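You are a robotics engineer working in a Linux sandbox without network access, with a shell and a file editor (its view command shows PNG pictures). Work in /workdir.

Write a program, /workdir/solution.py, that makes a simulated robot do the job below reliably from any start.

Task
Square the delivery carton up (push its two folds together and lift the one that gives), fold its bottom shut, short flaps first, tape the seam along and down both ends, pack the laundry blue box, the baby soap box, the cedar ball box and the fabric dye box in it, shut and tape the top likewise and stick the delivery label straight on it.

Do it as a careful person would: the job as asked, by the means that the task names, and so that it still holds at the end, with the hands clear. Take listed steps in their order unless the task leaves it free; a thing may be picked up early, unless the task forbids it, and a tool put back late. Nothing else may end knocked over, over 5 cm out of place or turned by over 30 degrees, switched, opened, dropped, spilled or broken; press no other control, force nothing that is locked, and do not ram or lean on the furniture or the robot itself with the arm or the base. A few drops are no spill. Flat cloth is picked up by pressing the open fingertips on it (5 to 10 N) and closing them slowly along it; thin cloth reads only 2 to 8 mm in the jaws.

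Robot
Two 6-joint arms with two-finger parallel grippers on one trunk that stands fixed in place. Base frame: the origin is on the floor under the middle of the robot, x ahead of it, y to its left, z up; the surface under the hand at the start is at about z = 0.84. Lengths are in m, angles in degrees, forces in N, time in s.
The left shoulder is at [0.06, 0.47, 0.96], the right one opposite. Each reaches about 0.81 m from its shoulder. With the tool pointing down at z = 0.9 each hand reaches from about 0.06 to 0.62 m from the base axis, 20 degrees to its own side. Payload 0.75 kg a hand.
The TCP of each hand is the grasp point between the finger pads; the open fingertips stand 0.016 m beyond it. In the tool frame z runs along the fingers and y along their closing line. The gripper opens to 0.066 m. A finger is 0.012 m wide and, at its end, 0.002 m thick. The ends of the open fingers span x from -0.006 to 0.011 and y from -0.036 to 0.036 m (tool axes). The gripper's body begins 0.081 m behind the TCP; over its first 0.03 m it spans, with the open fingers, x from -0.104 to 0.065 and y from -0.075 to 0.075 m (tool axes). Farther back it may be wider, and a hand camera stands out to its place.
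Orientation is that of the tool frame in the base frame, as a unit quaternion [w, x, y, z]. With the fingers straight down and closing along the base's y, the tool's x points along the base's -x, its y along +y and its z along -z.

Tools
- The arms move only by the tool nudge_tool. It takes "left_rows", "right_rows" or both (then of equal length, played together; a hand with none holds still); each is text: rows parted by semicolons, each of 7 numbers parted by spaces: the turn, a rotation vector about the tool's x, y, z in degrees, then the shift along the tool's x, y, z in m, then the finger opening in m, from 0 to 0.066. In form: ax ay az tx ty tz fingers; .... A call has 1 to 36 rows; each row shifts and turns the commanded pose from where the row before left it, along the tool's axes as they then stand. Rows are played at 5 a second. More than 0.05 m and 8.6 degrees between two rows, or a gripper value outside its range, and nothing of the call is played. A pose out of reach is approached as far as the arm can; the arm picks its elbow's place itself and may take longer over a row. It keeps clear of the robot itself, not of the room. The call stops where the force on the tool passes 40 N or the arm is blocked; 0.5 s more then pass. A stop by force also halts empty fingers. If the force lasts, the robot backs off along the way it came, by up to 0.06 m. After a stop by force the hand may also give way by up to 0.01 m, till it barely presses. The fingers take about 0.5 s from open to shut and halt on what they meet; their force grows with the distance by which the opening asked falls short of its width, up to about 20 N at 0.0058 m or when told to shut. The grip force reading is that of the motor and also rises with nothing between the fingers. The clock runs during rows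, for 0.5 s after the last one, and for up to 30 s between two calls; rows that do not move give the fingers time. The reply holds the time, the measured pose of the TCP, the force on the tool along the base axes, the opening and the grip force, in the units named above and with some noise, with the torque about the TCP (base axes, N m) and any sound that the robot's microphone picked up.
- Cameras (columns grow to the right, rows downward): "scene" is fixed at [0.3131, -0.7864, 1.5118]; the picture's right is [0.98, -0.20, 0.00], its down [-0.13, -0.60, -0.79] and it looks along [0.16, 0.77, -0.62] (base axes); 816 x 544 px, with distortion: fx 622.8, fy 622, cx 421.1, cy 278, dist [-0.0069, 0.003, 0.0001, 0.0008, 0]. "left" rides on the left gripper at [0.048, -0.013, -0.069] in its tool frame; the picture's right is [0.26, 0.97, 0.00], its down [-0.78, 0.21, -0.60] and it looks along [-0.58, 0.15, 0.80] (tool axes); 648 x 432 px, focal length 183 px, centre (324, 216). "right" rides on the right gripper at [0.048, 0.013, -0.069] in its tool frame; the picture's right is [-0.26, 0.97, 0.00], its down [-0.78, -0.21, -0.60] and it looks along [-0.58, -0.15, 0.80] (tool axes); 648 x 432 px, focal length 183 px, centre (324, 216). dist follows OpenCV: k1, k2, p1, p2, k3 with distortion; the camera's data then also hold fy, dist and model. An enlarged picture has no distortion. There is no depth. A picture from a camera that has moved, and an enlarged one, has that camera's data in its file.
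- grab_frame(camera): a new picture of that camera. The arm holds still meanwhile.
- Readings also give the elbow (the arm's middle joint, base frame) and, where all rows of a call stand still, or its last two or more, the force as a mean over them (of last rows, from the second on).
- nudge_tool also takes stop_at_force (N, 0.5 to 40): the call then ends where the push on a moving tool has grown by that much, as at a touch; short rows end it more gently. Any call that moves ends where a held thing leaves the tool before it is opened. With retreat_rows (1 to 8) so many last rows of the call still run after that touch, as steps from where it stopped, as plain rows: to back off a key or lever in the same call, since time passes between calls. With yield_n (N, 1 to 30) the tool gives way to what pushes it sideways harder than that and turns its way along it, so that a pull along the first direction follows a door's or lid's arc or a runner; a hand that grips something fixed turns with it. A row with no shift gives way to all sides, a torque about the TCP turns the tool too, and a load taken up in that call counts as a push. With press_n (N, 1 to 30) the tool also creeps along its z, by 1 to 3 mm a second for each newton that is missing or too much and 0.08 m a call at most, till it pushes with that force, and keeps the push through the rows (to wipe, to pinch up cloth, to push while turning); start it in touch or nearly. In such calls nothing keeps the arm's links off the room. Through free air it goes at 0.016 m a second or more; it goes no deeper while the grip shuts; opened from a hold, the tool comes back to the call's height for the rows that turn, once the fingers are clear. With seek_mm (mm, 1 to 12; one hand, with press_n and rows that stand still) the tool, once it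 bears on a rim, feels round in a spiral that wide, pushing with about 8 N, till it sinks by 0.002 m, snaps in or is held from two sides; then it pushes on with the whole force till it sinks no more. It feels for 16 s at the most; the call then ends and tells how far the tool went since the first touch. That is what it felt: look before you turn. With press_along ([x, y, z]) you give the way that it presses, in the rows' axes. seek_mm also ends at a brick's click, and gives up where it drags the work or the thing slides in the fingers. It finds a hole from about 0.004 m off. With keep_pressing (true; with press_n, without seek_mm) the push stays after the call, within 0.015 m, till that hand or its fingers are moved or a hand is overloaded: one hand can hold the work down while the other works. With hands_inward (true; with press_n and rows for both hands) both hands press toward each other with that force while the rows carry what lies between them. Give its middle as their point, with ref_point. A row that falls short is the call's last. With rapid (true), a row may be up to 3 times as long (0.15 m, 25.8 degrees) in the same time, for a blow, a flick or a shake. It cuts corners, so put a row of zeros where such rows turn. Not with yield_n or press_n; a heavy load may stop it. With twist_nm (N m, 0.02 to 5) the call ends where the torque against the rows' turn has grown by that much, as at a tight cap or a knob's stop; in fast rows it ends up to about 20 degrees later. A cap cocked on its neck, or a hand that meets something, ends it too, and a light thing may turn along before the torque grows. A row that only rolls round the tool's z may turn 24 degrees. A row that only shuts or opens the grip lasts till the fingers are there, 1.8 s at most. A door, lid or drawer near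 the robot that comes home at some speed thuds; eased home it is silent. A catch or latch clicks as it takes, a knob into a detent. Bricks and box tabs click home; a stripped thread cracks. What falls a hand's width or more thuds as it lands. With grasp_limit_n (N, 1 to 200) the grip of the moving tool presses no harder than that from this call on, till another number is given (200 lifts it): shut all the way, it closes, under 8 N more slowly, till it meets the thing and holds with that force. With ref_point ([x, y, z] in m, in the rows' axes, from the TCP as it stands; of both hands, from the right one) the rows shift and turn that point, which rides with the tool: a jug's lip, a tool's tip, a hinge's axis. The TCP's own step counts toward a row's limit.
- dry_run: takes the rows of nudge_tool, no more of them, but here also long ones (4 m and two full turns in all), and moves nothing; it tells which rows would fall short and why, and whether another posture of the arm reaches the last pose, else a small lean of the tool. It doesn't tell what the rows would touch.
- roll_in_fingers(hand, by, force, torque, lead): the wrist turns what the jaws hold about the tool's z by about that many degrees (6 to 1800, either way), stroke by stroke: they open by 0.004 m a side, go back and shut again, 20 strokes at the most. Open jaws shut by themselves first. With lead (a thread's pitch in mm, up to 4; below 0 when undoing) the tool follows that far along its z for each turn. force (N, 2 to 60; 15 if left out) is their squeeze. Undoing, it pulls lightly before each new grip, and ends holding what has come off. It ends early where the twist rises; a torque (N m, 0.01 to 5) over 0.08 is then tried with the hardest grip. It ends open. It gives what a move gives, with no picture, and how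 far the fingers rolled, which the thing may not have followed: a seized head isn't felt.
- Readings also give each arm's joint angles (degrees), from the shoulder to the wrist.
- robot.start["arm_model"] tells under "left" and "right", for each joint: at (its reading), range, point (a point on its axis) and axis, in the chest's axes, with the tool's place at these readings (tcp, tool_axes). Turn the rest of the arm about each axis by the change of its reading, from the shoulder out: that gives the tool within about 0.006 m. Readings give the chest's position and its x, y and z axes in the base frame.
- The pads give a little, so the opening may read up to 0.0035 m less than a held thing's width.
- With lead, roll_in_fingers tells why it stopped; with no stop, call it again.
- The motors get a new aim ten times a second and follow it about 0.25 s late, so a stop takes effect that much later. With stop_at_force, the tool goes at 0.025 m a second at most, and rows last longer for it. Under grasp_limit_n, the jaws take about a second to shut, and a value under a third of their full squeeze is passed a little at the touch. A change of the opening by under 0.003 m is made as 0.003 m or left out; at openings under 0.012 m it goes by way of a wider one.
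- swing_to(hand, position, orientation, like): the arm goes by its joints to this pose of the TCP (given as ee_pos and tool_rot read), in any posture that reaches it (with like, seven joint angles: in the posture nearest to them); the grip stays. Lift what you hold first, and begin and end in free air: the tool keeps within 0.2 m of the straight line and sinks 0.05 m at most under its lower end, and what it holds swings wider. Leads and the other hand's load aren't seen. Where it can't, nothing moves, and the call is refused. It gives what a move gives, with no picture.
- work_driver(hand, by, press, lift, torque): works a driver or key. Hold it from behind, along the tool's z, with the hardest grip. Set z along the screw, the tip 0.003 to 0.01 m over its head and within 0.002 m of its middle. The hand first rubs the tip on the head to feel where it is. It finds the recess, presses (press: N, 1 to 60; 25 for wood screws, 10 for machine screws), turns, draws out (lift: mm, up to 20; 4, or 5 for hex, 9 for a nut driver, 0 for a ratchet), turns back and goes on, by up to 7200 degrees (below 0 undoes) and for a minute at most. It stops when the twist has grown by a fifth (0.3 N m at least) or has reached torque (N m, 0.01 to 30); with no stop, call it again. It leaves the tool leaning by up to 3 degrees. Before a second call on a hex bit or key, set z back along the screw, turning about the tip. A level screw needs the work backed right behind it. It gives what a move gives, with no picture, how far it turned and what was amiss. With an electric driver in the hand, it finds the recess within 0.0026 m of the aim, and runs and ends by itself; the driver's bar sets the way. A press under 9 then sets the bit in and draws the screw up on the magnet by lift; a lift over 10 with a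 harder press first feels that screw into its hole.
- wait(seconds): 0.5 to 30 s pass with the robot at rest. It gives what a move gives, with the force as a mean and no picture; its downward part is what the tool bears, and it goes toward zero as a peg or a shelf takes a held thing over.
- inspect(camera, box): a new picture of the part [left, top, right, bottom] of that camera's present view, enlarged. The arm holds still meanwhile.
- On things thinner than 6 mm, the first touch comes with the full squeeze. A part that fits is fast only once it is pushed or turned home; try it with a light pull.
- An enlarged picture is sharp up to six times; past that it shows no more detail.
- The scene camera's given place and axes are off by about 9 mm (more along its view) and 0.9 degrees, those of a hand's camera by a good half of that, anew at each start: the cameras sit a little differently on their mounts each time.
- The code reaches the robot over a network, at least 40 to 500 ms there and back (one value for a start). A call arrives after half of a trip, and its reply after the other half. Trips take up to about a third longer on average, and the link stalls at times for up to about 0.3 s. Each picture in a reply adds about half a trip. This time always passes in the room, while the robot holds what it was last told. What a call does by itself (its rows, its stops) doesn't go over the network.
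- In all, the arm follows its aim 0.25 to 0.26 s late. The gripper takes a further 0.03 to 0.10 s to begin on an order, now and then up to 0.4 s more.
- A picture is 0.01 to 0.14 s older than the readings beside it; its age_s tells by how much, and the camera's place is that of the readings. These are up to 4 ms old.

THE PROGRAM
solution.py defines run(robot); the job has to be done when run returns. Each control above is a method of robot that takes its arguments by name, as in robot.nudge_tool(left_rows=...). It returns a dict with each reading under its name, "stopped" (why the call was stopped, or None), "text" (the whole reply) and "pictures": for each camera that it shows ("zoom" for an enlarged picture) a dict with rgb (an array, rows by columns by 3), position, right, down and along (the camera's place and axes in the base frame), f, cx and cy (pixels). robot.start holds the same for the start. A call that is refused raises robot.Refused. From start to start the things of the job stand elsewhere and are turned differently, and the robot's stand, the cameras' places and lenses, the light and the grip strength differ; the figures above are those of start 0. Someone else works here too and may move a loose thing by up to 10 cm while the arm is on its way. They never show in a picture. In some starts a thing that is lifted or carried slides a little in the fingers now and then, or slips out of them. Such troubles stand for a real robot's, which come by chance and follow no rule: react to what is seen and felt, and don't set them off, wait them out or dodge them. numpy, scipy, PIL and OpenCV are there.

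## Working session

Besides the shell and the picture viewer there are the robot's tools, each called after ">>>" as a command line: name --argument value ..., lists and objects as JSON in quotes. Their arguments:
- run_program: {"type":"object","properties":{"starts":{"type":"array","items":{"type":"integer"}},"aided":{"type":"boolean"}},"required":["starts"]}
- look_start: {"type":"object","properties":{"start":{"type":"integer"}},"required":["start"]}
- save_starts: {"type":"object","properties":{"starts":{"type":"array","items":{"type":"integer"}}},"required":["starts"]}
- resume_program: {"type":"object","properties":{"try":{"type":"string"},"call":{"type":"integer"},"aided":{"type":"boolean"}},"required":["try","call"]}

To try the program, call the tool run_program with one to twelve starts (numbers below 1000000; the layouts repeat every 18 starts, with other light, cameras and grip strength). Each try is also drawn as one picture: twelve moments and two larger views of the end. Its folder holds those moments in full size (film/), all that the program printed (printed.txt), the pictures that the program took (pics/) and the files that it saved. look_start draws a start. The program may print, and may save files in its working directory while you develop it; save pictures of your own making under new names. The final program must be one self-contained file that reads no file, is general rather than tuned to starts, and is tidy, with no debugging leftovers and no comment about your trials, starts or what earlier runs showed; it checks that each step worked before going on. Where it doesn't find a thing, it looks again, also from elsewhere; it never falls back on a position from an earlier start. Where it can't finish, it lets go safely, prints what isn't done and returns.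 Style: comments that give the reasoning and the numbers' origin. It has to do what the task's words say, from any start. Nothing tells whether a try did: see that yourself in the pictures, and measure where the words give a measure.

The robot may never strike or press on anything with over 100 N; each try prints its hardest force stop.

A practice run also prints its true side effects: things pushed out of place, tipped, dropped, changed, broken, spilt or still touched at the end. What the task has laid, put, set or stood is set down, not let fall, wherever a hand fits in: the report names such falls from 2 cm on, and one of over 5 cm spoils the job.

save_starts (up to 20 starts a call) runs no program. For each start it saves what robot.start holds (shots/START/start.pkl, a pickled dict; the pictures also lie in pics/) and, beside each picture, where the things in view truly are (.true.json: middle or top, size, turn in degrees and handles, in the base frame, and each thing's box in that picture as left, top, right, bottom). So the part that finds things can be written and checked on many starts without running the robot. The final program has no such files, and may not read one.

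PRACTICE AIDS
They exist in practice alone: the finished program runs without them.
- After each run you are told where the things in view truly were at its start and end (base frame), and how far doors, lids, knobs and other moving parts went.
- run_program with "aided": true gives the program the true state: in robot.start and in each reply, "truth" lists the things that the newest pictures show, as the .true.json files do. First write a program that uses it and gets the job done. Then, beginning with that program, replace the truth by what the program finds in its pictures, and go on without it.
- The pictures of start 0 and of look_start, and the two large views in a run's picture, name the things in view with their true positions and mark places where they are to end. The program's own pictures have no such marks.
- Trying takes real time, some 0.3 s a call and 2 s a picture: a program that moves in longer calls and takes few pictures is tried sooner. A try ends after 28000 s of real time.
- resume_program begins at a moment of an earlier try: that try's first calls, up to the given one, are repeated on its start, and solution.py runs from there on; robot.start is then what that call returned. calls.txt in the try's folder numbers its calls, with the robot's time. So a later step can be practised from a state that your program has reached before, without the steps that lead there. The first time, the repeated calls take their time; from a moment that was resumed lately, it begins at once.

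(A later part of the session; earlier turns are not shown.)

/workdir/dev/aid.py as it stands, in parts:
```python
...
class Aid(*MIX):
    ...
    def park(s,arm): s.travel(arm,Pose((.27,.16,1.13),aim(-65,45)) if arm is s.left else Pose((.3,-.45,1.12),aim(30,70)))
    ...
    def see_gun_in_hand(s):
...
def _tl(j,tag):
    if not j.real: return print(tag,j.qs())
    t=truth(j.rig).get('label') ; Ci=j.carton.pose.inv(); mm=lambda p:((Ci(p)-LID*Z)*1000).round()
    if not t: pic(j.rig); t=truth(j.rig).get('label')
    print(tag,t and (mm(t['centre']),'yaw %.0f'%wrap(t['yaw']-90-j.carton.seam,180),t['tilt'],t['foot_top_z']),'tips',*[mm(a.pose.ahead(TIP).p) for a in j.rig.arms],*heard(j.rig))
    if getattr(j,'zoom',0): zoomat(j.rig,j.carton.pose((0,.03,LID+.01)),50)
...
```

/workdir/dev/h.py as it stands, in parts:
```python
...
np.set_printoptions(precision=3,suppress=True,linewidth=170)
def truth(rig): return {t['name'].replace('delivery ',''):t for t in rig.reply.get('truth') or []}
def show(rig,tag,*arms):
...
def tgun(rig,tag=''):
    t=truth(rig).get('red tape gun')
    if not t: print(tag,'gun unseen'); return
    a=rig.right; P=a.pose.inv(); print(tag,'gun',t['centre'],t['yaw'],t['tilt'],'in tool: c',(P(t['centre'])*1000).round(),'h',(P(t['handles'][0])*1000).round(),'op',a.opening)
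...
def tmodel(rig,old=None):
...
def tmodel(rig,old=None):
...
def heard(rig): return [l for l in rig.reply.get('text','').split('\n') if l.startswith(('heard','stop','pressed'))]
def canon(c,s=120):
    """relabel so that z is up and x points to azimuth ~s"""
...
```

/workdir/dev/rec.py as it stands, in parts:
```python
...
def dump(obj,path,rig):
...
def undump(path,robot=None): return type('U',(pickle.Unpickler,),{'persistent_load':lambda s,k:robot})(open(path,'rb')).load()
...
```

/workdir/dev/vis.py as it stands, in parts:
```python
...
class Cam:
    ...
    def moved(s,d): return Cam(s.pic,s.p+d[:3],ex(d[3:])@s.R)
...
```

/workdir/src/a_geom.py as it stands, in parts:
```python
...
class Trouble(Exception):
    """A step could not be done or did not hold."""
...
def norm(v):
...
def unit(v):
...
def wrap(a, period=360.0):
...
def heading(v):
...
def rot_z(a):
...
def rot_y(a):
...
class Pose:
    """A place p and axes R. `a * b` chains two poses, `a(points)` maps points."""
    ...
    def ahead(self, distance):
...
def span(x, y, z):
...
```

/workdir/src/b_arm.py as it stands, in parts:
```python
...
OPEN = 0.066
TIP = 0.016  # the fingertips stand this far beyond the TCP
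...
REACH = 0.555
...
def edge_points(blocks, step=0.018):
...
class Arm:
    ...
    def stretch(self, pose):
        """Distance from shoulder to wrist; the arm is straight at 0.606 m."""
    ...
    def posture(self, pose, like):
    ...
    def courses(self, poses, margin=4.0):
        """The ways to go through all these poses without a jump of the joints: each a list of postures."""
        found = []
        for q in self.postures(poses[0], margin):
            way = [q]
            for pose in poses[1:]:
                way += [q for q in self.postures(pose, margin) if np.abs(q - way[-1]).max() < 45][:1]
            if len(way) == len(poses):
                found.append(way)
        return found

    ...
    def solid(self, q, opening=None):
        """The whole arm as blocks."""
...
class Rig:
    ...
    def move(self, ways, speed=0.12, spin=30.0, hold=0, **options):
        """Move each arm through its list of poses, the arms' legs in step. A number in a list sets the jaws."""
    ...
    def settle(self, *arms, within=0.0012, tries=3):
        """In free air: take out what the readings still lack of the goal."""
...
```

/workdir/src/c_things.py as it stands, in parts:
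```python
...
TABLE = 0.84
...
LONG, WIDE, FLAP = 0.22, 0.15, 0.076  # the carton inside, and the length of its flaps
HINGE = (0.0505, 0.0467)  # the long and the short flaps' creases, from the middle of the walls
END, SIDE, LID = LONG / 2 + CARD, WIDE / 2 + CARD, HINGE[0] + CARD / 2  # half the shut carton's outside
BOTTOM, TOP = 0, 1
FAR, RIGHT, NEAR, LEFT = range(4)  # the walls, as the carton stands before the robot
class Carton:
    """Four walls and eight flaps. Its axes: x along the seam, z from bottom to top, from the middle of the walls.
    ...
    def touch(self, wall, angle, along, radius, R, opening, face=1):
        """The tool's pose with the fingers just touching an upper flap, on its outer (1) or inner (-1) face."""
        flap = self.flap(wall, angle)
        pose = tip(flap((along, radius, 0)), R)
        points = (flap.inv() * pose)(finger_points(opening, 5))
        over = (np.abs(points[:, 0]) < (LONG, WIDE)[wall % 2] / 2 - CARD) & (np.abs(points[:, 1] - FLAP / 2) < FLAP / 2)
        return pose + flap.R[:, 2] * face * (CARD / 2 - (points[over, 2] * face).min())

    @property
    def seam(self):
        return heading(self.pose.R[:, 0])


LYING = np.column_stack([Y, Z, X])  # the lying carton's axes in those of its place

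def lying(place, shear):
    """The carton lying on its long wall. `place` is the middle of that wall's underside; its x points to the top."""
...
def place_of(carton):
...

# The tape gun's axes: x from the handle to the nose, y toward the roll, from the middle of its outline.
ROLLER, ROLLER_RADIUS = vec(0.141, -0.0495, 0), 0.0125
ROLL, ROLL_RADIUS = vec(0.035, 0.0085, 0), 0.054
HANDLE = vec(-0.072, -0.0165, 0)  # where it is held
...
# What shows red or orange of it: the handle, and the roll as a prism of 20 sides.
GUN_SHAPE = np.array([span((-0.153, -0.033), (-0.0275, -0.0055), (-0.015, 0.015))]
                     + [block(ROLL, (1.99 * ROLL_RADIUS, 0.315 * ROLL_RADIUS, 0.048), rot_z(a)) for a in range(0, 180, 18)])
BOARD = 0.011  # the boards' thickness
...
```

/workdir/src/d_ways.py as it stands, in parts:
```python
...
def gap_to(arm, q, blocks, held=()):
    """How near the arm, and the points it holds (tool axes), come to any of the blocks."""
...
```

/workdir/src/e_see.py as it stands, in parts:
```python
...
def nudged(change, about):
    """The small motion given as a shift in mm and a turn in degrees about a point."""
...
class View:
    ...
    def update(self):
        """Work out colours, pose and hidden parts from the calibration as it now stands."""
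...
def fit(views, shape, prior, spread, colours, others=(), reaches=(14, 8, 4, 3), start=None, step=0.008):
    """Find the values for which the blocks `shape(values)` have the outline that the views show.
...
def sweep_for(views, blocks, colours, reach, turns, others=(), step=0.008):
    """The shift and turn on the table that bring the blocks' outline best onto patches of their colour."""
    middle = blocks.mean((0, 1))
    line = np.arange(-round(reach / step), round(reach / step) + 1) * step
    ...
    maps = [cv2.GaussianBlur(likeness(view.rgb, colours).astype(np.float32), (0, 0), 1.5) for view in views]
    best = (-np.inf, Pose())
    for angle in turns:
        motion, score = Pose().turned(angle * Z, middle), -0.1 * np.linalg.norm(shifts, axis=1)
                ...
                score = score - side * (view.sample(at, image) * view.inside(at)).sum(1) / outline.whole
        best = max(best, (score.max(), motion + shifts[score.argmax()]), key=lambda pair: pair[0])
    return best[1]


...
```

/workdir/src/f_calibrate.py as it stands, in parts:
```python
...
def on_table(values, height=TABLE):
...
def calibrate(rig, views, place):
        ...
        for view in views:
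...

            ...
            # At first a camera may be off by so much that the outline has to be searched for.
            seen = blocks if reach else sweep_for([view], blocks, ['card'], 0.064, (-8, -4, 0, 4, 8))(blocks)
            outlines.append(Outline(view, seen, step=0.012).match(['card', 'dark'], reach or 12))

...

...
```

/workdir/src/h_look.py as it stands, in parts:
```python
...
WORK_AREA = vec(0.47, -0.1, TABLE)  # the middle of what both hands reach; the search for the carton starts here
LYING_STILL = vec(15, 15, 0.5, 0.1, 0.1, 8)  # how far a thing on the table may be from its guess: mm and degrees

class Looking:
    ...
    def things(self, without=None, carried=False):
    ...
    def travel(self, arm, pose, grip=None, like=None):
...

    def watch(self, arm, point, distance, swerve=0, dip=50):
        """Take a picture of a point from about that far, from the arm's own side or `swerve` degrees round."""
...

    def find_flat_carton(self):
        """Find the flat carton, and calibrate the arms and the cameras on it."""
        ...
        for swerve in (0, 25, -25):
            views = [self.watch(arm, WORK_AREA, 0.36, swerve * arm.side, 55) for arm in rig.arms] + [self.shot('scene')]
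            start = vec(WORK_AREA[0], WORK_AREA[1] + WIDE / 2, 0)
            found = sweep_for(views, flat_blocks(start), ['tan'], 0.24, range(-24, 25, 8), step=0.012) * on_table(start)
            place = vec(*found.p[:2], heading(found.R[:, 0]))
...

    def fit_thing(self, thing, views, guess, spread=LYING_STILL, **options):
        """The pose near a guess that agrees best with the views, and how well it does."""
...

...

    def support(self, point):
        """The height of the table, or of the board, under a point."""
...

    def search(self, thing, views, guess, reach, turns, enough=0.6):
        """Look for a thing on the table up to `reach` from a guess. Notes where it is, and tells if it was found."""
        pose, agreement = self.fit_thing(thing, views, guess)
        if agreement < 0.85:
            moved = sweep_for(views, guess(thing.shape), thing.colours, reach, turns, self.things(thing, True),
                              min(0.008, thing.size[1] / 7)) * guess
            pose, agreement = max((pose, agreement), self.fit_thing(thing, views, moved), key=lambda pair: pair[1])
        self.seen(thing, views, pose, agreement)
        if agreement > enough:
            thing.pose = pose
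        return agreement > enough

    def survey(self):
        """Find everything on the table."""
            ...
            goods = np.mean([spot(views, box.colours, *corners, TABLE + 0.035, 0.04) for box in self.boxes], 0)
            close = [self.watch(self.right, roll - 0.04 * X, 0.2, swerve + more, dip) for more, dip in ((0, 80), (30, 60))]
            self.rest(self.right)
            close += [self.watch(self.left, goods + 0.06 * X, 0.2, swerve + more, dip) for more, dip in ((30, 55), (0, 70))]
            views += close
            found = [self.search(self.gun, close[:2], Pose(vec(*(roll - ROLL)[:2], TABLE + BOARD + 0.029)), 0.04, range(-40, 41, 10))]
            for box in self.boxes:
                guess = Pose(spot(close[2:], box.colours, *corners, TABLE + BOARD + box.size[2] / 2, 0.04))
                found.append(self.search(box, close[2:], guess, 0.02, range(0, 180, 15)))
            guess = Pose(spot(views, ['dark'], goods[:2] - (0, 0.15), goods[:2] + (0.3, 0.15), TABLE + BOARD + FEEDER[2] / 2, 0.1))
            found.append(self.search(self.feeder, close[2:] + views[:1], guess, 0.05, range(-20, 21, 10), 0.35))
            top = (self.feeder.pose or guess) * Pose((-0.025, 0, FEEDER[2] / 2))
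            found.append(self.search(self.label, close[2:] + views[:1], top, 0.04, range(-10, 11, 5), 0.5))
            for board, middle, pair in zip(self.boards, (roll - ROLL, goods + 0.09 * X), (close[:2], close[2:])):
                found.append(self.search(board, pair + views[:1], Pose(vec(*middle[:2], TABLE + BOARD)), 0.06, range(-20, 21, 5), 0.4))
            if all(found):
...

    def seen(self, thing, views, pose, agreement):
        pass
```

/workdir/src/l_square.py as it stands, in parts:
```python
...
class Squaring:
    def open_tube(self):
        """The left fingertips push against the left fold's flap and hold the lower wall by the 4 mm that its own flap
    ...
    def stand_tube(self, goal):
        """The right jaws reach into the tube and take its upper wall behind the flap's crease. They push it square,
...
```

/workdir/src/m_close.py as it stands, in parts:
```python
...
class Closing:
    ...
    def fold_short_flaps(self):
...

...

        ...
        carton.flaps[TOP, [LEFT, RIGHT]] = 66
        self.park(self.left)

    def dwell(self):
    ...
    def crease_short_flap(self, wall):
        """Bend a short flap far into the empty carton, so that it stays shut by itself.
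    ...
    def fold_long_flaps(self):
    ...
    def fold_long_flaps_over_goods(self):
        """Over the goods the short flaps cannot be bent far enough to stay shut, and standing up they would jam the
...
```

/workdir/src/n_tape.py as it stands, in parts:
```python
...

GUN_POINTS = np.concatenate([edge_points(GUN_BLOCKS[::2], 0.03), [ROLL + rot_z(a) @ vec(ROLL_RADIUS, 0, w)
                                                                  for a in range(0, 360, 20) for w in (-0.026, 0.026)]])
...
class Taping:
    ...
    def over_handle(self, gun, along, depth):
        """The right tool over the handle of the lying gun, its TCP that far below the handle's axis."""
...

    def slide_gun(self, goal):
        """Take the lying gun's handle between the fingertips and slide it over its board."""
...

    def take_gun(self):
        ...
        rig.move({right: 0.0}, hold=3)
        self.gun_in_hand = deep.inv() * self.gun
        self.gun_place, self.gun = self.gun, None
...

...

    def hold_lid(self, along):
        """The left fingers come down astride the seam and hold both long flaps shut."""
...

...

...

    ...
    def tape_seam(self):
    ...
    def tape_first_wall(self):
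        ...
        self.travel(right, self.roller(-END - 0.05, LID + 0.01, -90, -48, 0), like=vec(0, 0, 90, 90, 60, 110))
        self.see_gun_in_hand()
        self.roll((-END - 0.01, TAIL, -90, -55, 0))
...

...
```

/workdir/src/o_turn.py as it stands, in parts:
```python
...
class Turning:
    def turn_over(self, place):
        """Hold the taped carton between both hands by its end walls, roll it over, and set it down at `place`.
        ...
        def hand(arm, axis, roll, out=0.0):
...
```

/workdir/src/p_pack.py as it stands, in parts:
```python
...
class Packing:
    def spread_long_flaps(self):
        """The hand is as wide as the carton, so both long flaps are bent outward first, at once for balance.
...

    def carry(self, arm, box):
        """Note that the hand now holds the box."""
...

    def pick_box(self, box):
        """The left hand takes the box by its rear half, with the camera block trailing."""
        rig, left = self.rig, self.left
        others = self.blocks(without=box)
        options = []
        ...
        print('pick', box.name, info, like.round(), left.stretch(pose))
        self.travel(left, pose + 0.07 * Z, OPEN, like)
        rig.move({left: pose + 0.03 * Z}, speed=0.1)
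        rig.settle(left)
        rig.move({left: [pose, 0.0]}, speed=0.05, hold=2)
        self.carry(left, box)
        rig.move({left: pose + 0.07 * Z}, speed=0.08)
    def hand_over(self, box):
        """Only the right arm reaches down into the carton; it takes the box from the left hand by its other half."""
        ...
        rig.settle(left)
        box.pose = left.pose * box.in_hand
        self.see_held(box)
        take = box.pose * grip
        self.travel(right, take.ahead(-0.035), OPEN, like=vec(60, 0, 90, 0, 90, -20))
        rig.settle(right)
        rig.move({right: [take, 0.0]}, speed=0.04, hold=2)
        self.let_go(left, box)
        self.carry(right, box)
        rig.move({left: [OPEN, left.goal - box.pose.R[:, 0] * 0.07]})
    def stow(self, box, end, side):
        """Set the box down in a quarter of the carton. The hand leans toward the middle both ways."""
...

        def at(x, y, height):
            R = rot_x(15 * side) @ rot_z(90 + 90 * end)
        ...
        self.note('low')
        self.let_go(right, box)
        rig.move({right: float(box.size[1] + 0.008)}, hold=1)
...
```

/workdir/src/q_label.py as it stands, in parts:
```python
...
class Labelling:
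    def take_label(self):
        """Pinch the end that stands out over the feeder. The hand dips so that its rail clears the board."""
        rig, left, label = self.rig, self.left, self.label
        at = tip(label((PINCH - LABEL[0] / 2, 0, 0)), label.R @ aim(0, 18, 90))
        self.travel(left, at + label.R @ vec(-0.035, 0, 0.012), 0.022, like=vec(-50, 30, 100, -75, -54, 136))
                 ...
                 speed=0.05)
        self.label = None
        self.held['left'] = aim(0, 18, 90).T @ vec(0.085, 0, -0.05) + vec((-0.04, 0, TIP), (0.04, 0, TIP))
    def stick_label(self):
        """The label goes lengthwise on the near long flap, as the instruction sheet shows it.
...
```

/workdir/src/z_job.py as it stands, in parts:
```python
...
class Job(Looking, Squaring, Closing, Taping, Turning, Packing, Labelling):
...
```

View /tmp/m.png

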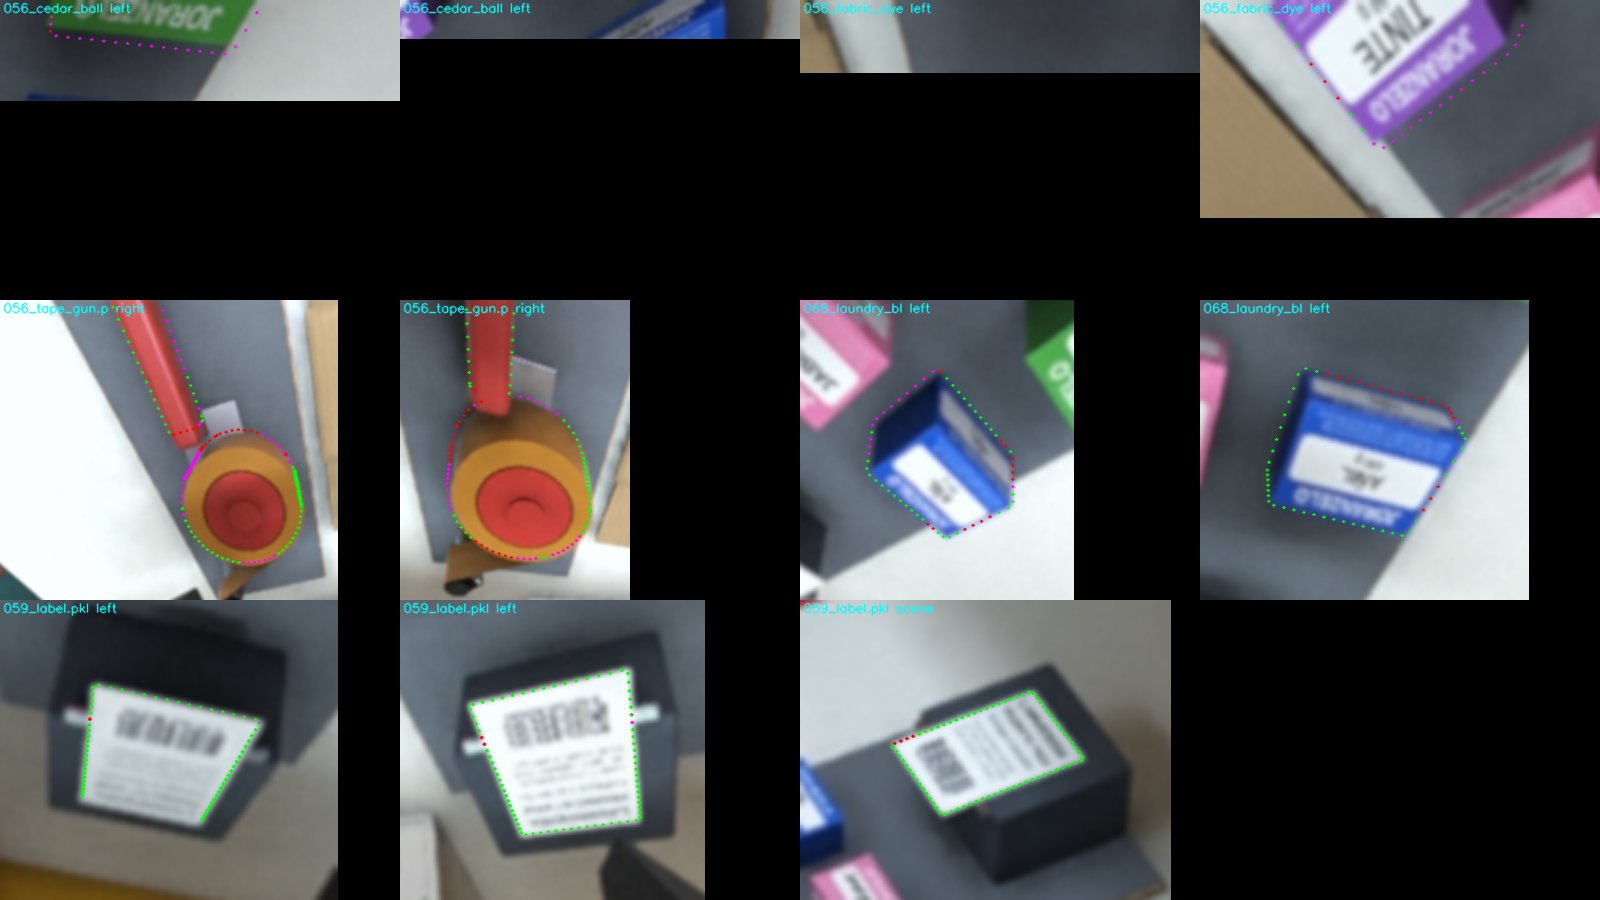

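```bash
cd /workdir
python3 - <<'E'
s=open('src/e_see.py').read()
s=s.replace('"""The shift and turn on the table that bring the blocks\' outline best onto patches of their colour."""','"""For each turn, the motion on the table that brings the blocks\' outline best onto their colour; best first."""')
s=s.replace("    best = (-np.inf, Pose())\n","    found = []\n")
s=s.replace("""        best = max(best, (score.max(), motion + shifts[score.argmax()]), key=lambda pair: pair[0])
    return best[1]""","""        found.append((score.max(), motion + shifts[score.argmax()]))
    return [motion for _, motion in sorted(found, key=lambda pair: -pair[0])]""")
open('src/e_see.py','w').write(s)
s=open('src/f_calibrate.py').read().replace("(-8, -4, 0, 4, 8))(blocks)","(-8, -4, 0, 4, 8))[0](blocks)"); open('src/f_calibrate.py','w').write(s)
s=open('src/c_things.py').read()
s=s.replace("span((-0.153, -0.033), (-0.0275","span((-0.153, -0.029), (-0.0275")
s=s.replace('''    @property
    def seam(self):''','''    @property
    def lies(self):
        return abs(self.pose.R[2, 2]) < 0.5

    @property
    def seam(self):''')
open('src/c_things.py','w').write(s)

s=open('src/h_look.py').read()
s=s.replace("step=0.012) * on_table(start)","step=0.012)[0] * on_table(start)")
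a=s.index("    def watch(self"); b=s.index("    def find_flat_carton")
s=s[:a]+'''    def watch(self, arm, point, distance, swerve=0, dip=45):
        """Take a picture of a point from about that far, from the arm's own side or `swerve` degrees round."""
        other = self.rig.arms[arm is self.left]
        blocks = np.concatenate([self.blocks(), other.solid(other.q)])
        toward = heading(point - arm.shoulder) + swerve
        for more, steeper, round_ in itertools.product((0, 0.05, 0.1, 0.18), (0, -12, 12, -24), (0, -20, 20)):
            # The free part of the picture is centred 14 degrees off the fingers' direction.
            eye = Pose(point, aim(toward + round_, dip + steeper)).ahead(-distance - more)
            pose = eye * Pose(R=rot_y(14)) * Pose(-CAMERA)
            q = arm.posture(pose, vec(0, 0, 90, 0, 0, 0))
            if (q is not None and arm.stretch(pose) < REACH and abs(q[4]) > 10
                    and gap_to(arm, q, blocks, self.held[arm.name]) > 0.035):
                if norm(pose.p - arm.pose.p) > 0.015 or np.abs(q - arm.q).max() > 6 or arm.grip < OPEN:
                    self.travel(arm, pose, None if arm.load else OPEN, q)
                break
        return self.shot(arm.name)

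'''+s[b:]
s=s.replace("WORK_AREA, 0.36, swerve * arm.side, 55)","WORK_AREA, 0.42, swerve * arm.side, 50)")
s=s.replace("LYING_STILL =","""CAMERA = vec(0.048, 0, -0.069)  # where a hand's camera rides, but for 13 mm to the side
IN_JAWS = vec(8, 1.5, 8, 1.5, 8, 1.5)  # how a held thing may sit off, in tool axes: the jaws fix it along their line
LYING_STILL =""")
a=s.index("    def fit_thing(self"); b=s.index("    def support(self")
s=s[:a]+'''    def fit_thing(self, thing, views, guess, spread=LYING_STILL, frame=Pose(), **options):
        """The pose near a guess, both in the axes of `frame`, that agrees best with the views, and how well it does."""
        def pose(values):
            return nudged(values, guess.p) * guess

        values, _, agreement = fit(views, lambda values: (frame * pose(values))(thing.shape), np.zeros(6), spread,
                                   thing.colours, self.things(thing, True), step=min(0.008, thing.size[1] / 10), **options)
        return pose(values), agreement

'''+s[b:]
a=s.index("        pose, agreement = self.fit_thing(thing, views, guess)"); b=s.index("        self.seen(thing, views, pose, agreement)")
s=s[:a]+'''        pose, agreement = self.fit_thing(thing, views, guess)
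        if agreement < enough + 0.2:
            for motion in sweep_for(views, guess(thing.shape), thing.colours, reach, turns, self.things(thing, True),
                                    min(0.008, thing.size[1] / 8))[:5]:
                pose, agreement = max((pose, agreement), self.fit_thing(thing, views, motion * guess), key=lambda pair: pair[1])
                if agreement > enough + 0.25:
                    break
'''+s[b:]
s=s.replace("roll - 0.04 * X, 0.2, swerve + more, dip) for more, dip in ((0, 80), (30, 60))]","roll - 0.07 * X, 0.3, swerve + more, dip) for more, dip in ((0, 75), (45, 60))]")
s=s.replace("goods + 0.06 * X, 0.2, swerve + more, dip) for more, dip in ((30, 55), (0, 70))]","goods + 0.02 * X, 0.3, swerve + more, dip) for more, dip in ((30, 55), (-15, 70))]")
s=s.replace("found = [self.search(self.gun,","found = [self.gun.pose or self.search(self.gun,").replace("found.append(self.search(box, close[2:], guess","found.append(box.pose or self.search(box, close[2:] + views[:1], guess")
s=s.replace("found.append(self.search(self.feeder","found.append(self.feeder.pose or self.search(self.feeder").replace("found.append(self.search(self.label","found.append(self.label.pose or self.search(self.label").replace("found.append(self.search(board","found.append(board.pose or self.search(board")
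s=s.replace("    def seen(self, thing",'''    def see(self, thing, arm, distance=0.24, dip=65):
        """Find a thing that lies on the table anew; someone may have moved it by 0.1 m. Looks from three sides."""
        views = []
        for swerve in (0, 35, -35):
            views.append(self.watch(arm, thing.pose(thing.shape).mean((0, 1)), distance + abs(swerve) / 400, swerve, dip))
            if self.search(thing, views, thing.pose, 0.12 if swerve else 0.02, range(-45, 46, 15)):
                return
        raise Trouble(f'the {thing.name} was not found')

    def stays(self, thing, arm, within=0.004):
        """From where the hand is now, just before it takes a thing: is that still where it was seen?"""
        before = thing.pose
        return self.search(thing, [self.shot(arm.name)], before, 0.01, (0,), 0.5) and np.abs(
            thing.pose(thing.shape) - before(thing.shape)).max() < within

    def see_held(self, thing, *cameras):
        """Measure how a thing sits in the jaws."""
        views = [self.shot(camera) for camera in cameras]
        pose, agreement = self.fit_thing(thing, views, thing.in_hand, IN_JAWS, thing.holder.pose)
        self.seen(thing, views, thing.holder.pose * pose, agreement)
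        if agreement > 0.5:
            thing.in_hand = pose
        return agreement > 0.5

    def fit_carton(self, views, guess):
        taped = guess.flaps[BOTTOM].max() > 45
        place = place_of(guess) if guess.lies else guess.pose

        def model(values):
            pose = nudged(values[:6], place.p) * place
            return lying(pose, values[6]) if guess.lies else Carton(pose, values[6], [guess.flaps[BOTTOM], values[7:]])

        prior = np.r_[np.zeros(6), guess.shear, guess.flaps[TOP]]
        spread = np.r_[LYING_STILL, 0.3 if taped or guess.shear < 5 else 8, [10] * 4]
        values, _, agreement = fit(views, lambda values: model(values).blocks(), prior, spread, guess.colours,
                                   self.things(self.carton, True), (20, 10, 5, 3))
        return model(values), agreement

    def see_carton(self):
        """Draw both hands back, and find the carton's place and its folds from them."""
        views = []
        for swerve in (0, 25, -25):
            middle = self.carton.blocks().mean((0, 1))
            views += [self.watch(arm, middle, 0.36, swerve, 45) for arm in self.rig.arms if not arm.load]
            views += [] if swerve else [self.shot('scene')]
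            carton, agreement = self.fit_carton(views, self.carton)
            if agreement < 0.75:
                for motion in sweep_for(views, self.carton.blocks(), carton.colours, 0.12, range(-30, 31, 10))[:2]:
                    guess = Carton(motion * self.carton.pose, self.carton.shear, self.carton.flaps)
                    carton, agreement = max((carton, agreement), self.fit_carton(views, guess), key=lambda pair: pair[1])
            self.carton = self.seen_carton(views, carton, agreement) or self.carton
            if agreement > 0.6:
                self.carton = carton
                return
        raise Trouble('the carton was not found as it should be')

    def carry(self, arm, thing, mass):
        """Note that the hand now holds the thing."""
        thing.holder, thing.in_hand = arm, arm.pose.inv() * thing.pose
        arm.load = (mass, thing.in_hand.p)
        self.held[arm.name] = thing.in_hand(edge_points(thing.parts, 0.03))

    def let_go(self, thing):
        arm = thing.holder
        thing.pose, thing.holder = arm.pose * thing.in_hand, None
        arm.load, self.held[arm.name] = None, ()

    def seen_carton(self, views, carton, agreement):
        pass

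    def seen(self, thing''')
open('src/h_look.py','w').write(s)

s=open('src/m_close.py').read().replace("self.park(self.left)\n","self.see_carton()\n"); open('src/m_close.py','w').write(s)

s=open('src/n_tape.py').read()
a=s.index("    def slide_gun(self"); b=s.index("    def hold_lid(self")
s=s[:a]+'''    def reach_for_gun(self, along, depth, above, opening):
        """Bring the right hand over the lying gun's handle, and see from there that it has not been moved."""
        for _ in range(4):
            self.travel(self.right, self.over_handle(self.gun.pose, along, depth) + above * Z, opening, vec(0, 0, 90, 0, 90, 0))
            if self.stays(self.gun, self.right, 0.006):
                return self.over_handle(self.gun.pose, along, depth)
            self.see(self.gun, self.right, 0.3, 75)
        raise Trouble('the tape gun does not stay where it was seen')

    def slide_gun(self, goal):
        """Take the lying gun's handle between the fingertips and slide it over its board."""
        rig, right = self.rig, self.right
        start, end = self.reach_for_gun(-0.052, 0.004, 0.08, OPEN), self.over_handle(goal, -0.052, 0.004)
        rig.move({right: start + 0.035 * Z}, speed=0.08)
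        rig.settle(right)
        rig.move({right: start}, speed=0.06)
        rig.settle(right)
        rig.move({right: 0.0}, hold=2)
        rig.move({right: end}, speed=0.06)
        rig.move({right: [0.05, end + 0.07 * Z]})
        self.gun.pose = goal
        self.see(self.gun, right, 0.3, 75)

    def overhanging(self, y):
        """The gun at that y, lying with the place where it is held 22 mm out over the table's edge."""
        point = vec(self.table_edge - 0.022 - HANDLE[0], y, 0)
        return Pose(point + Z * (self.support(point + ROLL) + self.gun.size[2] / 2))

    def take_gun(self):
        """Between the fingertips the gun would swing down. So its handle is drawn out over the table's edge and
        taken at the fingers' roots, where it lies against the hand."""
        rig, right, gun = self.rig, self.right, self.gun
        for _ in range(3):
            goal = self.overhanging(gun.pose.p[1])
            if abs(gun.pose(HANDLE)[0] - goal(HANDLE)[0]) < 0.008 and abs(heading(gun.pose.R[:, 0])) < 12:
                break
            self.slide_gun(goal)
        deep = self.reach_for_gun(HANDLE[0], 0.053, 0.125, OPEN)
        rig.move({right: (deep + 0.03 * Z, 0.05)}, speed=0.08)
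        rig.settle(right)
        rig.move({right: deep}, speed=0.04)
        rig.settle(right, tries=1)
        rig.move({right: 0.0}, hold=3)
        self.carry(right, gun, 0.2)
        rig.move({right: deep + 0.12 * Z}, speed=0.06)
        self.note('gun up')
        # It can slide and swing in the plane of the jaws, which the left camera sees from the side.
        self.travel(right, Pose(self.carton.pose.p * (0, 1, 0) + (0.27, -0.13, 1.1), aim(0, 90)))
        self.watch(self.left, (right.pose * gun.in_hand).p, 0.26, -15, 10)
        self.see_held(gun, 'left', 'right', 'scene')

    def lay_gun(self, place):
        rig, right = self.rig, self.right
        deep = place * self.gun.in_hand.inv()
        self.travel(right, deep + 0.1 * Z, like=vec(0, 0, 90, 0, 90, 0))
        rig.move({right: deep + 0.025 * Z}, speed=0.08)
        rig.settle(right)
        rig.move({right: deep}, speed=0.03)
        self.let_go(self.gun)
        self.gun.pose = place
        rig.move({right: [0.05, deep + 0.11 * Z]}, speed=0.08)

'''+s[b:]
s=s.replace("self.gun_in_hand","self.gun.in_hand").replace("self.see_gun_in_hand()","self.see_held(self.gun, 'left', 'right', 'scene')")
a=s.index("GUN_POINTS ="); b=s.index("TAIL =")
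s=s[:a].rstrip()+"\n\n"+s[b:]
open('src/n_tape.py','w').write(s)

s=open('src/p_pack.py').read()
a=s.index("    def carry(self"); b=s.index("    def pick_box")
s=s[:a]+s[b:]
s=s.replace('''    def pick_box(self, box):
        """The left hand takes the box by its rear half, with the camera block trailing."""
        rig, left = self.rig, self.left
''','''    def box_grip(self, box):
        """How the left hand takes the box: by its rear half, with the camera block trailing."""
        left = self.left
''')
a=s.index("        self.travel(left, pose + 0.07 * Z, OPEN, like)"); b=s.index("        rig.move({left: pose + 0.03 * Z}")
s=s[:a]+'''        return pose, like

    def pick_box(self, box):
        rig, left = self.rig, self.left
        for _ in range(4):
            pose, like = self.box_grip(box)
            self.travel(left, pose + 0.07 * Z, OPEN, like)
            seen = box.pose
            if self.stays(box, left):
                break
            self.see(box, left)
        else:
            raise Trouble(f'the {box.name} does not stay where it was seen')
        pose = box.pose * seen.inv() * pose
'''+s[b:]
s=s.replace("self.carry(left, box)","self.carry(left, box, 0.06)").replace("self.carry(right, box)","self.carry(right, box, 0.06)").replace("self.let_go(left, box)","self.let_go(box)").replace("self.let_go(right, box)","self.let_go(box)")
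s=s.replace('''        box.pose = left.pose * box.in_hand
        self.see_held(box)
        take = box.pose * grip
        self.travel(right, take.ahead(-0.035), OPEN, like=vec(60, 0, 90, 0, 90, -20))
        rig.settle(right)
''','''        self.travel(right, (left.pose * box.in_hand * grip).ahead(-0.06), OPEN, like=vec(60, 0, 90, 0, 90, -20))
        self.see_held(box, 'left', 'right')
        take = left.pose * box.in_hand * grip
        rig.move({right: take.ahead(-0.03)}, speed=0.06)
        rig.settle(right)
''')
s=s.replace("""        def at(x, y, height):""","""        self.see_held(box, 'right', 'left')

        def at(x, y, height):""")
open('src/p_pack.py','w').write(s)

s=open('src/q_label.py').read()
s=s.replace("rig, left, label = self.rig, self.left, self.label\n","self.see(self.label, self.left)\n        rig, left, label = self.rig, self.left, self.label.pose\n").replace("self.label = None","self.label.pose = None")
open('src/q_label.py','w').write(s)

s=open('src/z_job.py').read()
s+='''
    def work_place(self, upright):
        """Where both hands reach the standing carton best, between the two boards (from a search over the moves)."""
        right, left = self.boards[0].blocks()[..., 1].max(), self.boards[1].blocks()[..., 1].min()
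        if upright:
            x = self.table_edge + 0.065
            return Pose((x, min(max(-0.12 - 0.5 * (x - 0.335), right + 0.2), left - 0.145), TABLE + LID), rot_z(134))
        x = max(0.375, self.table_edge + 0.06)
        return Pose((x, min(max(-0.155, right + 0.155), left - 0.15), TABLE + HINGE[0] + FLAP), rot_z(121 if x < 0.42 else 118))

    def step_open(self):
        self.open_tube()
        self.see_carton()

    def step_stand(self):
        self.stand_tube(self.work_place(False))
        self.see_carton()

    def step_short(self):
        self.fold_short_flaps()

    def step_crease(self):
        for wall in (RIGHT, LEFT):
            self.crease_short_flap(wall)
        self.see_carton()

    def step_long(self):
        self.fold_long_flaps()

    def step_gun(self):
        self.take_gun()

    def step_tape(self):
        self.tape_seam()

    def step_lay(self):
        self.lay_gun(self.overhanging(self.boards[0].pose.p[1] - 0.16))
        self.see_carton()

    def step_turn(self):
        self.turn_over(self.work_place(True))
        self.see_carton()

    def step_spread(self):
        self.spread_long_flaps()
        self.see_carton()

    def step_pack(self):
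        for box, (end, side) in zip(self.boxes, ((1, -1), (-1, -1), (1, 1), (-1, 1))):
            self.pick_box(box)
            self.hand_over(box)
            self.stow(box, end, side)
            self.search(box, [self.shot('right')], box.pose, 0.02, (-15, 0, 15))
            box.pose = None
        self.see_carton()

    def step_top(self):
        self.fold_long_flaps_over_goods()

    def step_home(self):
        self.lay_gun(self.overhanging(self.gun_home.p[1]))
        self.slide_gun(self.gun_home)
        self.see_carton()

    def step_label(self):
        self.take_label()
        self.stick_label()
        self.see_carton()
'''
open('src/z_job.py','w').write(s)

s=open('dev/h.py').read()
s=s.replace("def truth(rig): return {t['name'].replace('delivery ',''):t for t in rig.reply.get('truth') or []}","""def _gauged(t,G):
    t=dict(t)
    for k in('centre','top','pivot','handles'):
        if k in t: t[k]=G(t[k])
    if 'axis' in t: t['axis']=G.R@t['axis']
    if 'yaw' in t: t['yaw']=t['yaw']+heading(G.R[:,0])
    return t
def truth(rig): return {t['name'].replace('delivery ',''):_gauged(t,getattr(rig,'gauge',Pose())) for t in rig.reply.get('truth') or []}""")
open('dev/h.py','w').write(s)
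E
cat > dev/job.py <<'E'
"""dev: the real Job, with every look compared with the truth and logged"""
from rec import *
mm=lambda v,n=0:(np.asarray(v)*1000).round(n).astype(float if n else int)
def fake(T): return type('r',(),{'reply':{'truth':list(T.values())}})()
STEPS='survey open stand short crease long gun tape lay turn spread pack short2 top gun2 tape2 home label'.split()
class Dev(Job):
    real=True; cheat=True; verbose=False
    def __init__(s,robot):
        Job.__init__(s,robot); s.T={}
    def T_(s,views=()):
        T={}
        for v in views: T.update(v.truth)
        T.update(truth(s.rig)); return T
    def shot(s,c):
        v=Job.shot(s,c); s.T.update(v.truth); return v
    def step_survey(s): s.survey()
    def find_flat_carton(s):
        V=Job.find_flat_carton(s)
        if s.T:
            t=tmodel(fake(s.T)); G=place_of(s.carton)*place_of(t).inv(); p=place_of(t).p; R=rot_z(heading(G.R[:,0]))
            s.rig.gauge=G=Pose(G(p)*(1,1,0)+p*Z-R@p,R)
            for v in V: v.truth={k:h._gauged(t,G) for k,t in v.truth.items()}
            print('gauge',mm(G(p)-p),round(heading(R[:,0]),1),[a.error.round(1).tolist() for a in s.rig.arms])
        s.log('cal',V); return V
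    def log(s,tag,views,*more):
        os.makedirs('looks',exist_ok=True); dump((s,views,*more),'looks/%03d_%s.pkl'%(s.robot._n,tag.replace(' ','_')),s.rig)
    def true_pose(s,thing,views=()):
        T=s.T_(views); t=T.get({'tape gun':'red tape gun'}.get(thing.name,thing.name))
        if not t: return None,None
        if thing is s.gun and thing.holder:
            P=s.right.pose.inv(); c=P(t['centre']); u=unit(c-P(t['handles'][0])-.0165*Y); w=unit(np.cross(u,Y)); return s.right.pose*Pose(c,np.column_stack([u,np.cross(w,u),w])),t
        yaw=t['yaw']+(90 if thing.name[-4:] in('abel','eder','oard') else 0)
        return Pose(vec(*t['centre'])+Z*BOARD/2*thing.name.endswith('board'),rot_z(yaw)),t
    def seen(s,thing,views,pose,agreement):
        P,t=s.true_pose(thing,views); o=[pose.p]
        if P and thing is s.gun and thing.holder:
            I=s.right.pose.inv(); piv=lambda p:'%.1f'%math.degrees(math.asin((I*p).R[2,0])); s.true_in_hand=I*P
            o=['roller err',mm(I(pose(ROLLER))-I(P(ROLLER))),'piv',piv(pose),'true',piv(P),mm((I*P).p)]
        elif P: o=['err',mm(pose.p-P.p,1),'yaw %.1f'%wrap(heading(pose.R[:,0])-heading(P.R[:,0]),180)]+(['tilt',t['tilt']] if t['tilt'] else [])
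        print(f'[{s.robot._n}] see',thing.name.split()[-1 if thing.name[-1]!='x' else 0],'held'*bool(thing.holder),'%.2f'%agreement,*o)
        s.log(thing.name+'_held'*bool(thing.holder),views,thing,pose,P)
    def see_held(s,thing,*cams):
        s.true_in_hand=None; ok=Job.see_held(s,thing,*cams)
        if s.cheat and thing is s.gun and s.true_in_hand: thing.in_hand=s.true_in_hand
        return ok
    def true_carton(s,views=()):
        T=s.T_(views)
        if not T: return None
        t=s.rig.tc=tmodel(fake(T),getattr(s.rig,'tc',None)); return t if t is None or t.lies else canon(t,s.carton.seam)
    def seen_carton(s,views,c,agreement):
        t=s.true_carton(views); d=lambda a:str(np.round(a).astype(int)).replace('  ',' ')
        print(f'[{s.robot._n}] see carton %.2f'%agreement,mm(c.pose.p),'s %.0f sh %.0f'%(c.seam,c.shear),d(c.flaps[1]),*(['err',mm(c.pose.p-t.pose.p,1),'%.1f %.1f'%(wrap(c.seam-t.seam),c.shear-t.shear),d(c.flaps[1]-t.flaps[1])] if t else []))
        s.log('carton',views,s.carton,c,t)
    def note(s,tag):
        t=s.true_carton() if s.verbose else None
        if t: print('  ',tag,f'n={s.robot._n}','dC',mm(t.pose.p-s.carton.pose.p),'ds %.0f sh %.0f'%(wrap(t.seam-s.carton.seam),t.shear),t.flaps[1].round().astype(int),*['%s%s op%.0f'%(a.name[0],mm(a.pose.p-a.goal.p),a.opening*1000) for a in s.rig.arms],*heard(s.rig))
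    def look(s,tag):
        if not s.verbose or not s.T: return
        c=s.true_carton(); R=s.right; P,_=s.true_pose(s.gun); P=P or R.pose*s.gun.in_hand; Ci=s.carton.pose.inv()
        print('  ',*mm((tag[0],tag[1]-LID)),'dC',mm((Ci*c.pose).p),'ro',mm(c.pose.inv()(P(ROLLER))-LID*Z),'miss',mm(Ci.R@tag[3]),'st',mm(Ci.R@s.steer),'piv%.0f'%math.degrees(math.asin((R.pose.inv()*P).R[2,0])),*[x[7:] for x in heard(s.rig)])
    def tl(s,tag):
        t=truth(s.rig).get('label'); Ci=s.carton.pose.inv()
        if s.verbose: print('  ',tag,t and (mm(Ci(t['centre'])-LID*Z),'yaw %.0f'%wrap(t['yaw']-90-s.carton.seam,180),t['tilt']),'tips',*[mm(Ci(a.pose.ahead(TIP).p)-LID*Z) for a in s.rig.arms],*heard(s.rig))
def go(robot,first='survey',last='label',src=None,**kw):
    """src: run folder whose state before step `first` is taken up"""
    import traceback
    if src: j=undump(f'/workdir/runs/{src}/before_{first}.pkl',robot); j.rig.take(robot.start)
    else: j=Dev(robot)
    vars(j).update(kw); t=time.time()
    for name in STEPS[STEPS.index(first):STEPS.index(last)+1]:
        dump(j,f'before_{name}.pkl',j.rig); print(f'== {name} call {robot._n} t={time.time()-t:.0f}')
        try: getattr(j,'step_'+name.rstrip('2'))()
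        except Trouble as e: print('TROUBLE',e,'call',robot._n); traceback.print_exc(limit=-4); return j
    if name!='label': dump(j,f'before_{STEPS[STEPS.index(name)+1]}.pkl',j.rig)
    print('== end call',robot._n); return j
E
cat > solution.py <<'E'
import sys; sys.path.insert(0,'/workdir/dev')
from job import *
def run(robot): go(robot,verbose=True)
E
python3 -c "import sys; sys.path.insert(0,'dev'); import job"
```

```text
(no output)
```

>>> run_program --starts '[1]' --aided true

```text
start 1: the program ran to its end; ended at 133 s after 93 calls; force stops 0; side effects: none; picture: runs/089_start1/film.png
truly, at the start (base frame, m): laundry blue box middle [0.427, 0.199, 0.869], turned -90.0 degrees; delivery carton inside top [0.4, -0.115, 0.918], turned -90.0 degrees; baby soap box middle [0.427, 0.089, 0.868], turned -90.0 degrees; cedar ball box middle [0.342, 0.2, 0.87], turned -90.0 degrees; fabric dye box middle [0.342, 0.09, 0.867], turned -90.0 degrees; delivery label middle [0.552, 0.143, 0.926], turned -90.0 degrees; delivery carton left bottom flap middle [0.36, -0.08, 0.848], turned to 0.0 degrees (shut 90.0, open 0.0); delivery carton front bottom flap middle [0.356, -0.115, 0.842], turned to 0.0 degrees (shut 90.0, open 0.0); delivery carton left wall middle [0.445, -0.08, 0.848], turned to 2.0 degrees (shut 90.0, open 0.0); delivery carton back bottom flap middle [0.356, -0.265, 0.851], turned to 0.0 degrees (shut 90.0, open 0.0); goods board middle [0.472, 0.144, 0.845], turned -90.0 degrees; delivery carton right bottom flap middle [0.36, -0.3, 0.844], turned to -0.0 degrees (shut 90.0, open 0.0); delivery carton back wall middle [0.445, -0.265, 0.851], turned to 178.0 degrees (shut 90.0, open 0.0); delivery carton left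 top flap middle [0.53, -0.08, 0.848], turned to 0.0 degrees (shut 90.0, open 0.0); delivery carton front top flap middle [0.534, -0.115, 0.842], turned to 0.0 degrees (shut 90.0, open 0.0); label feeder middle [0.578, 0.143, 0.888], turned -90.0 degrees
truly, at the end (base frame, m): delivery carton middle [0.451, -0.115, 0.842], turned -92.0 degrees; laundry blue box middle [0.427, 0.199, 0.869], turned -90.0 degrees; delivery carton inside top [0.406, -0.113, 0.919], turned -92.0 degrees; baby soap box middle [0.427, 0.089, 0.868], turned -90.0 degrees; cedar ball box middle [0.342, 0.2, 0.87], turned -90.0 degrees; fabric dye box middle [0.342, 0.09, 0.867], turned -90.0 degrees; delivery label middle [0.552, 0.143, 0.926], turned -90.0 degrees; goods board middle [0.472, 0.144, 0.845], turned -90.0 degrees; label feeder middle [0.578, 0.143, 0.888], turned -90.0 degrees; delivery carton left wall middle [0.452, -0.08, 0.848], turned to 2.0 degrees (shut 90.0, open 0.0); delivery carton left bottom flap middle [0.367, -0.077, 0.848], turned to -0.2 degrees (shut 90.0, open 0.0); delivery carton back bottom flap middle [0.357, -0.262, 0.851], turned to 0.0 degrees (shut 90.0, open 0.0); delivery carton front bottom flap middle [0.362, -0.112, 0.842], turned to -0.0 degrees (shut 90.0, open 0.0); delivery carton left top flap middle [0.537, -0.082, 0.848], turned to 0.0 degrees (shut 90.0, open 0.0); delivery carton right bottom flap middle [0.36, -0.297, 0.844], turned to 0.0 degrees (shut 90.0, open 0.0); delivery carton front top flap middle [0.539, -0.118, 0.842], turned to 0.0 degrees (shut 90.0, open 0.0)
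truly, parts that move: delivery carton left bottom flap turns from 90 (shut) to 0 (open) degrees: 0 at the start, -0.2 to 0 on the way, -0.2 at the end; delivery carton front bottom flap turns from 90 (shut) to 0 (open) degrees: 0 at the start, -0.1 to 0 on the way, -0 at the end; delivery carton left wall turns from 90 (shut) to 0 (open) degrees: 2 at the start, 2 to 2 on the way, 2 at the end; delivery carton back bottom flap turns from 90 (shut) to 0 (open) degrees: 0 at the start, 0 to 0 on the way, 0 at the end; delivery carton right bottom flap turns from 90 (shut) to 0 (open) degrees: -0 at the start, -0 to -0 on the way, 0 at the end; delivery carton back wall turns from 90 (shut) to 0 (open) degrees: 178 at the start, 178 to 178 on the way, 178 at the end; delivery carton left top flap turns from 90 (shut) to 0 (open) degrees: 0 at the start, 0 to 0 on the way, 0 at the end; delivery carton front top flap turns from 90 (shut) to 0 (open) degrees: 0 at the start, 0 to 0 on the way, 0 at the end
== survey call 1 t=0
calibrated [ 0.453 -0.12  -0.755] [1.   0.99 1.   0.98 1.   0.86 0.96 0.94 0.91 1.   1.   0.92 0.95 1.   0.98 0.86 1.   0.98 1.  ]
gauge [ 8 -5  0] -0.8 [[-0.1, -0.1, -0.4, -1.4, -3.5, 2.8], [-0.6, -0.1, 0.3, -0.9, -0.8, 1.5]]
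edge 0.28028403155768106 0.2823397075365579
[59] see gun  0.82 err [ 2.7  0.9 -0.1] yaw 1.5
[59] see laundry  0.82 err [ 0.4 -0.   0. ] yaw -1.5
[59] see baby  0.98 err [-0.1 -1.2 -0.2] yaw -0.8
[59] see cedar  0.95 err [ 0.  -0.2 -0.1] yaw -0.6
[59] see fabric  0.87 err [-0.8 -1.8 -0.1] yaw -0.4
[59] see feeder  0.48 err [ 1.8 -0.3  0.4] yaw -0.0
[59] see label  0.92 err [-1.5 -0.6  0.1] yaw -0.5
[59] see board  0.80 err [ 0.7  1.9 -0.7] yaw 0.6
[59] see board  0.93 err [ 1.4 -0.7 -0.4] yaw -0.4
== open call 59 t=53
   felt -0.0011 -25 n=66 dC [0 0 0] ds 0 sh 2 [0 0 0 0] l[ 0 -1  4] op0 r[3 1 9] op0
   in n=71 dC [ 3 -1  0] ds -1 sh 2 [0 0 0 0] l[-1  0 -1] op0 r[3 1 9] op0
   pushed n=73 dC [ 3 -1  0] ds -2 sh 2 [0 0 0 0] l[ 2 -5 16] op0 r[ 7 -7 12] op0
   lift 30 n=74 dC [ 3 -1  0] ds -2 sh 2 [0 0 0 0] l[ 1 -5 17] op0 r[ 0 -1  0] op0
   lift 90 n=75 dC [ 3 -1  0] ds -2 sh 2 [0 0 0 0] l[ 1 -5 17] op0 r[0 0 0] op0
   lift 130 n=76 dC [ 3 -1  0] ds -2 sh 2 [0 0 0 0] l[ 2 -5 17] op0 r[0 0 0] op0
   open n=78 dC [  3 -55 -70] ds -2 sh 2 [0 0 0 0] l[1 0 2] op0 r[ 0 -1  0] op0
[86] see carton 0.30 [ 454 -210  914] s 87 sh 70 [0 0 0 0] err [ -0.9 -16.1  67.8] -0.3 68.0 [0 0 0 0]
[90] see carton 0.27 [ 455 -269  918] s 88 sh 83 [0 0 0 0] err [  0.2 -74.9  71.3] 0.1 80.7 [0 0 0 0]
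[94] see carton 0.22 [ 459 -149  913] s 88 sh 68 [0 0 0 0] err [ 3.7 45.9 66.6] 0.2 66.3 [0 0 0 0]
TROUBLE the carton was not found as it should be call 94
Traceback (most recent call last):
  File "/workdir/dev/job.py", line 72, in go
    try: getattr(j,'step_'+name.rstrip('2'))()
         ~~~~~~~~~~~~~~~~~~~~~~~~~~~~~~~~~~~^^
  File "/workdir/src/z_job.py", line 31, in step_open
    self.see_carton()
    ~~~~~~~~~~~~~~~^^
  File "/workdir/src/h_look.py", line 204, in see_carton
    raise Trouble('the carton was not found as it should be')
a_geom.Trouble: the carton was not found as it should be
```

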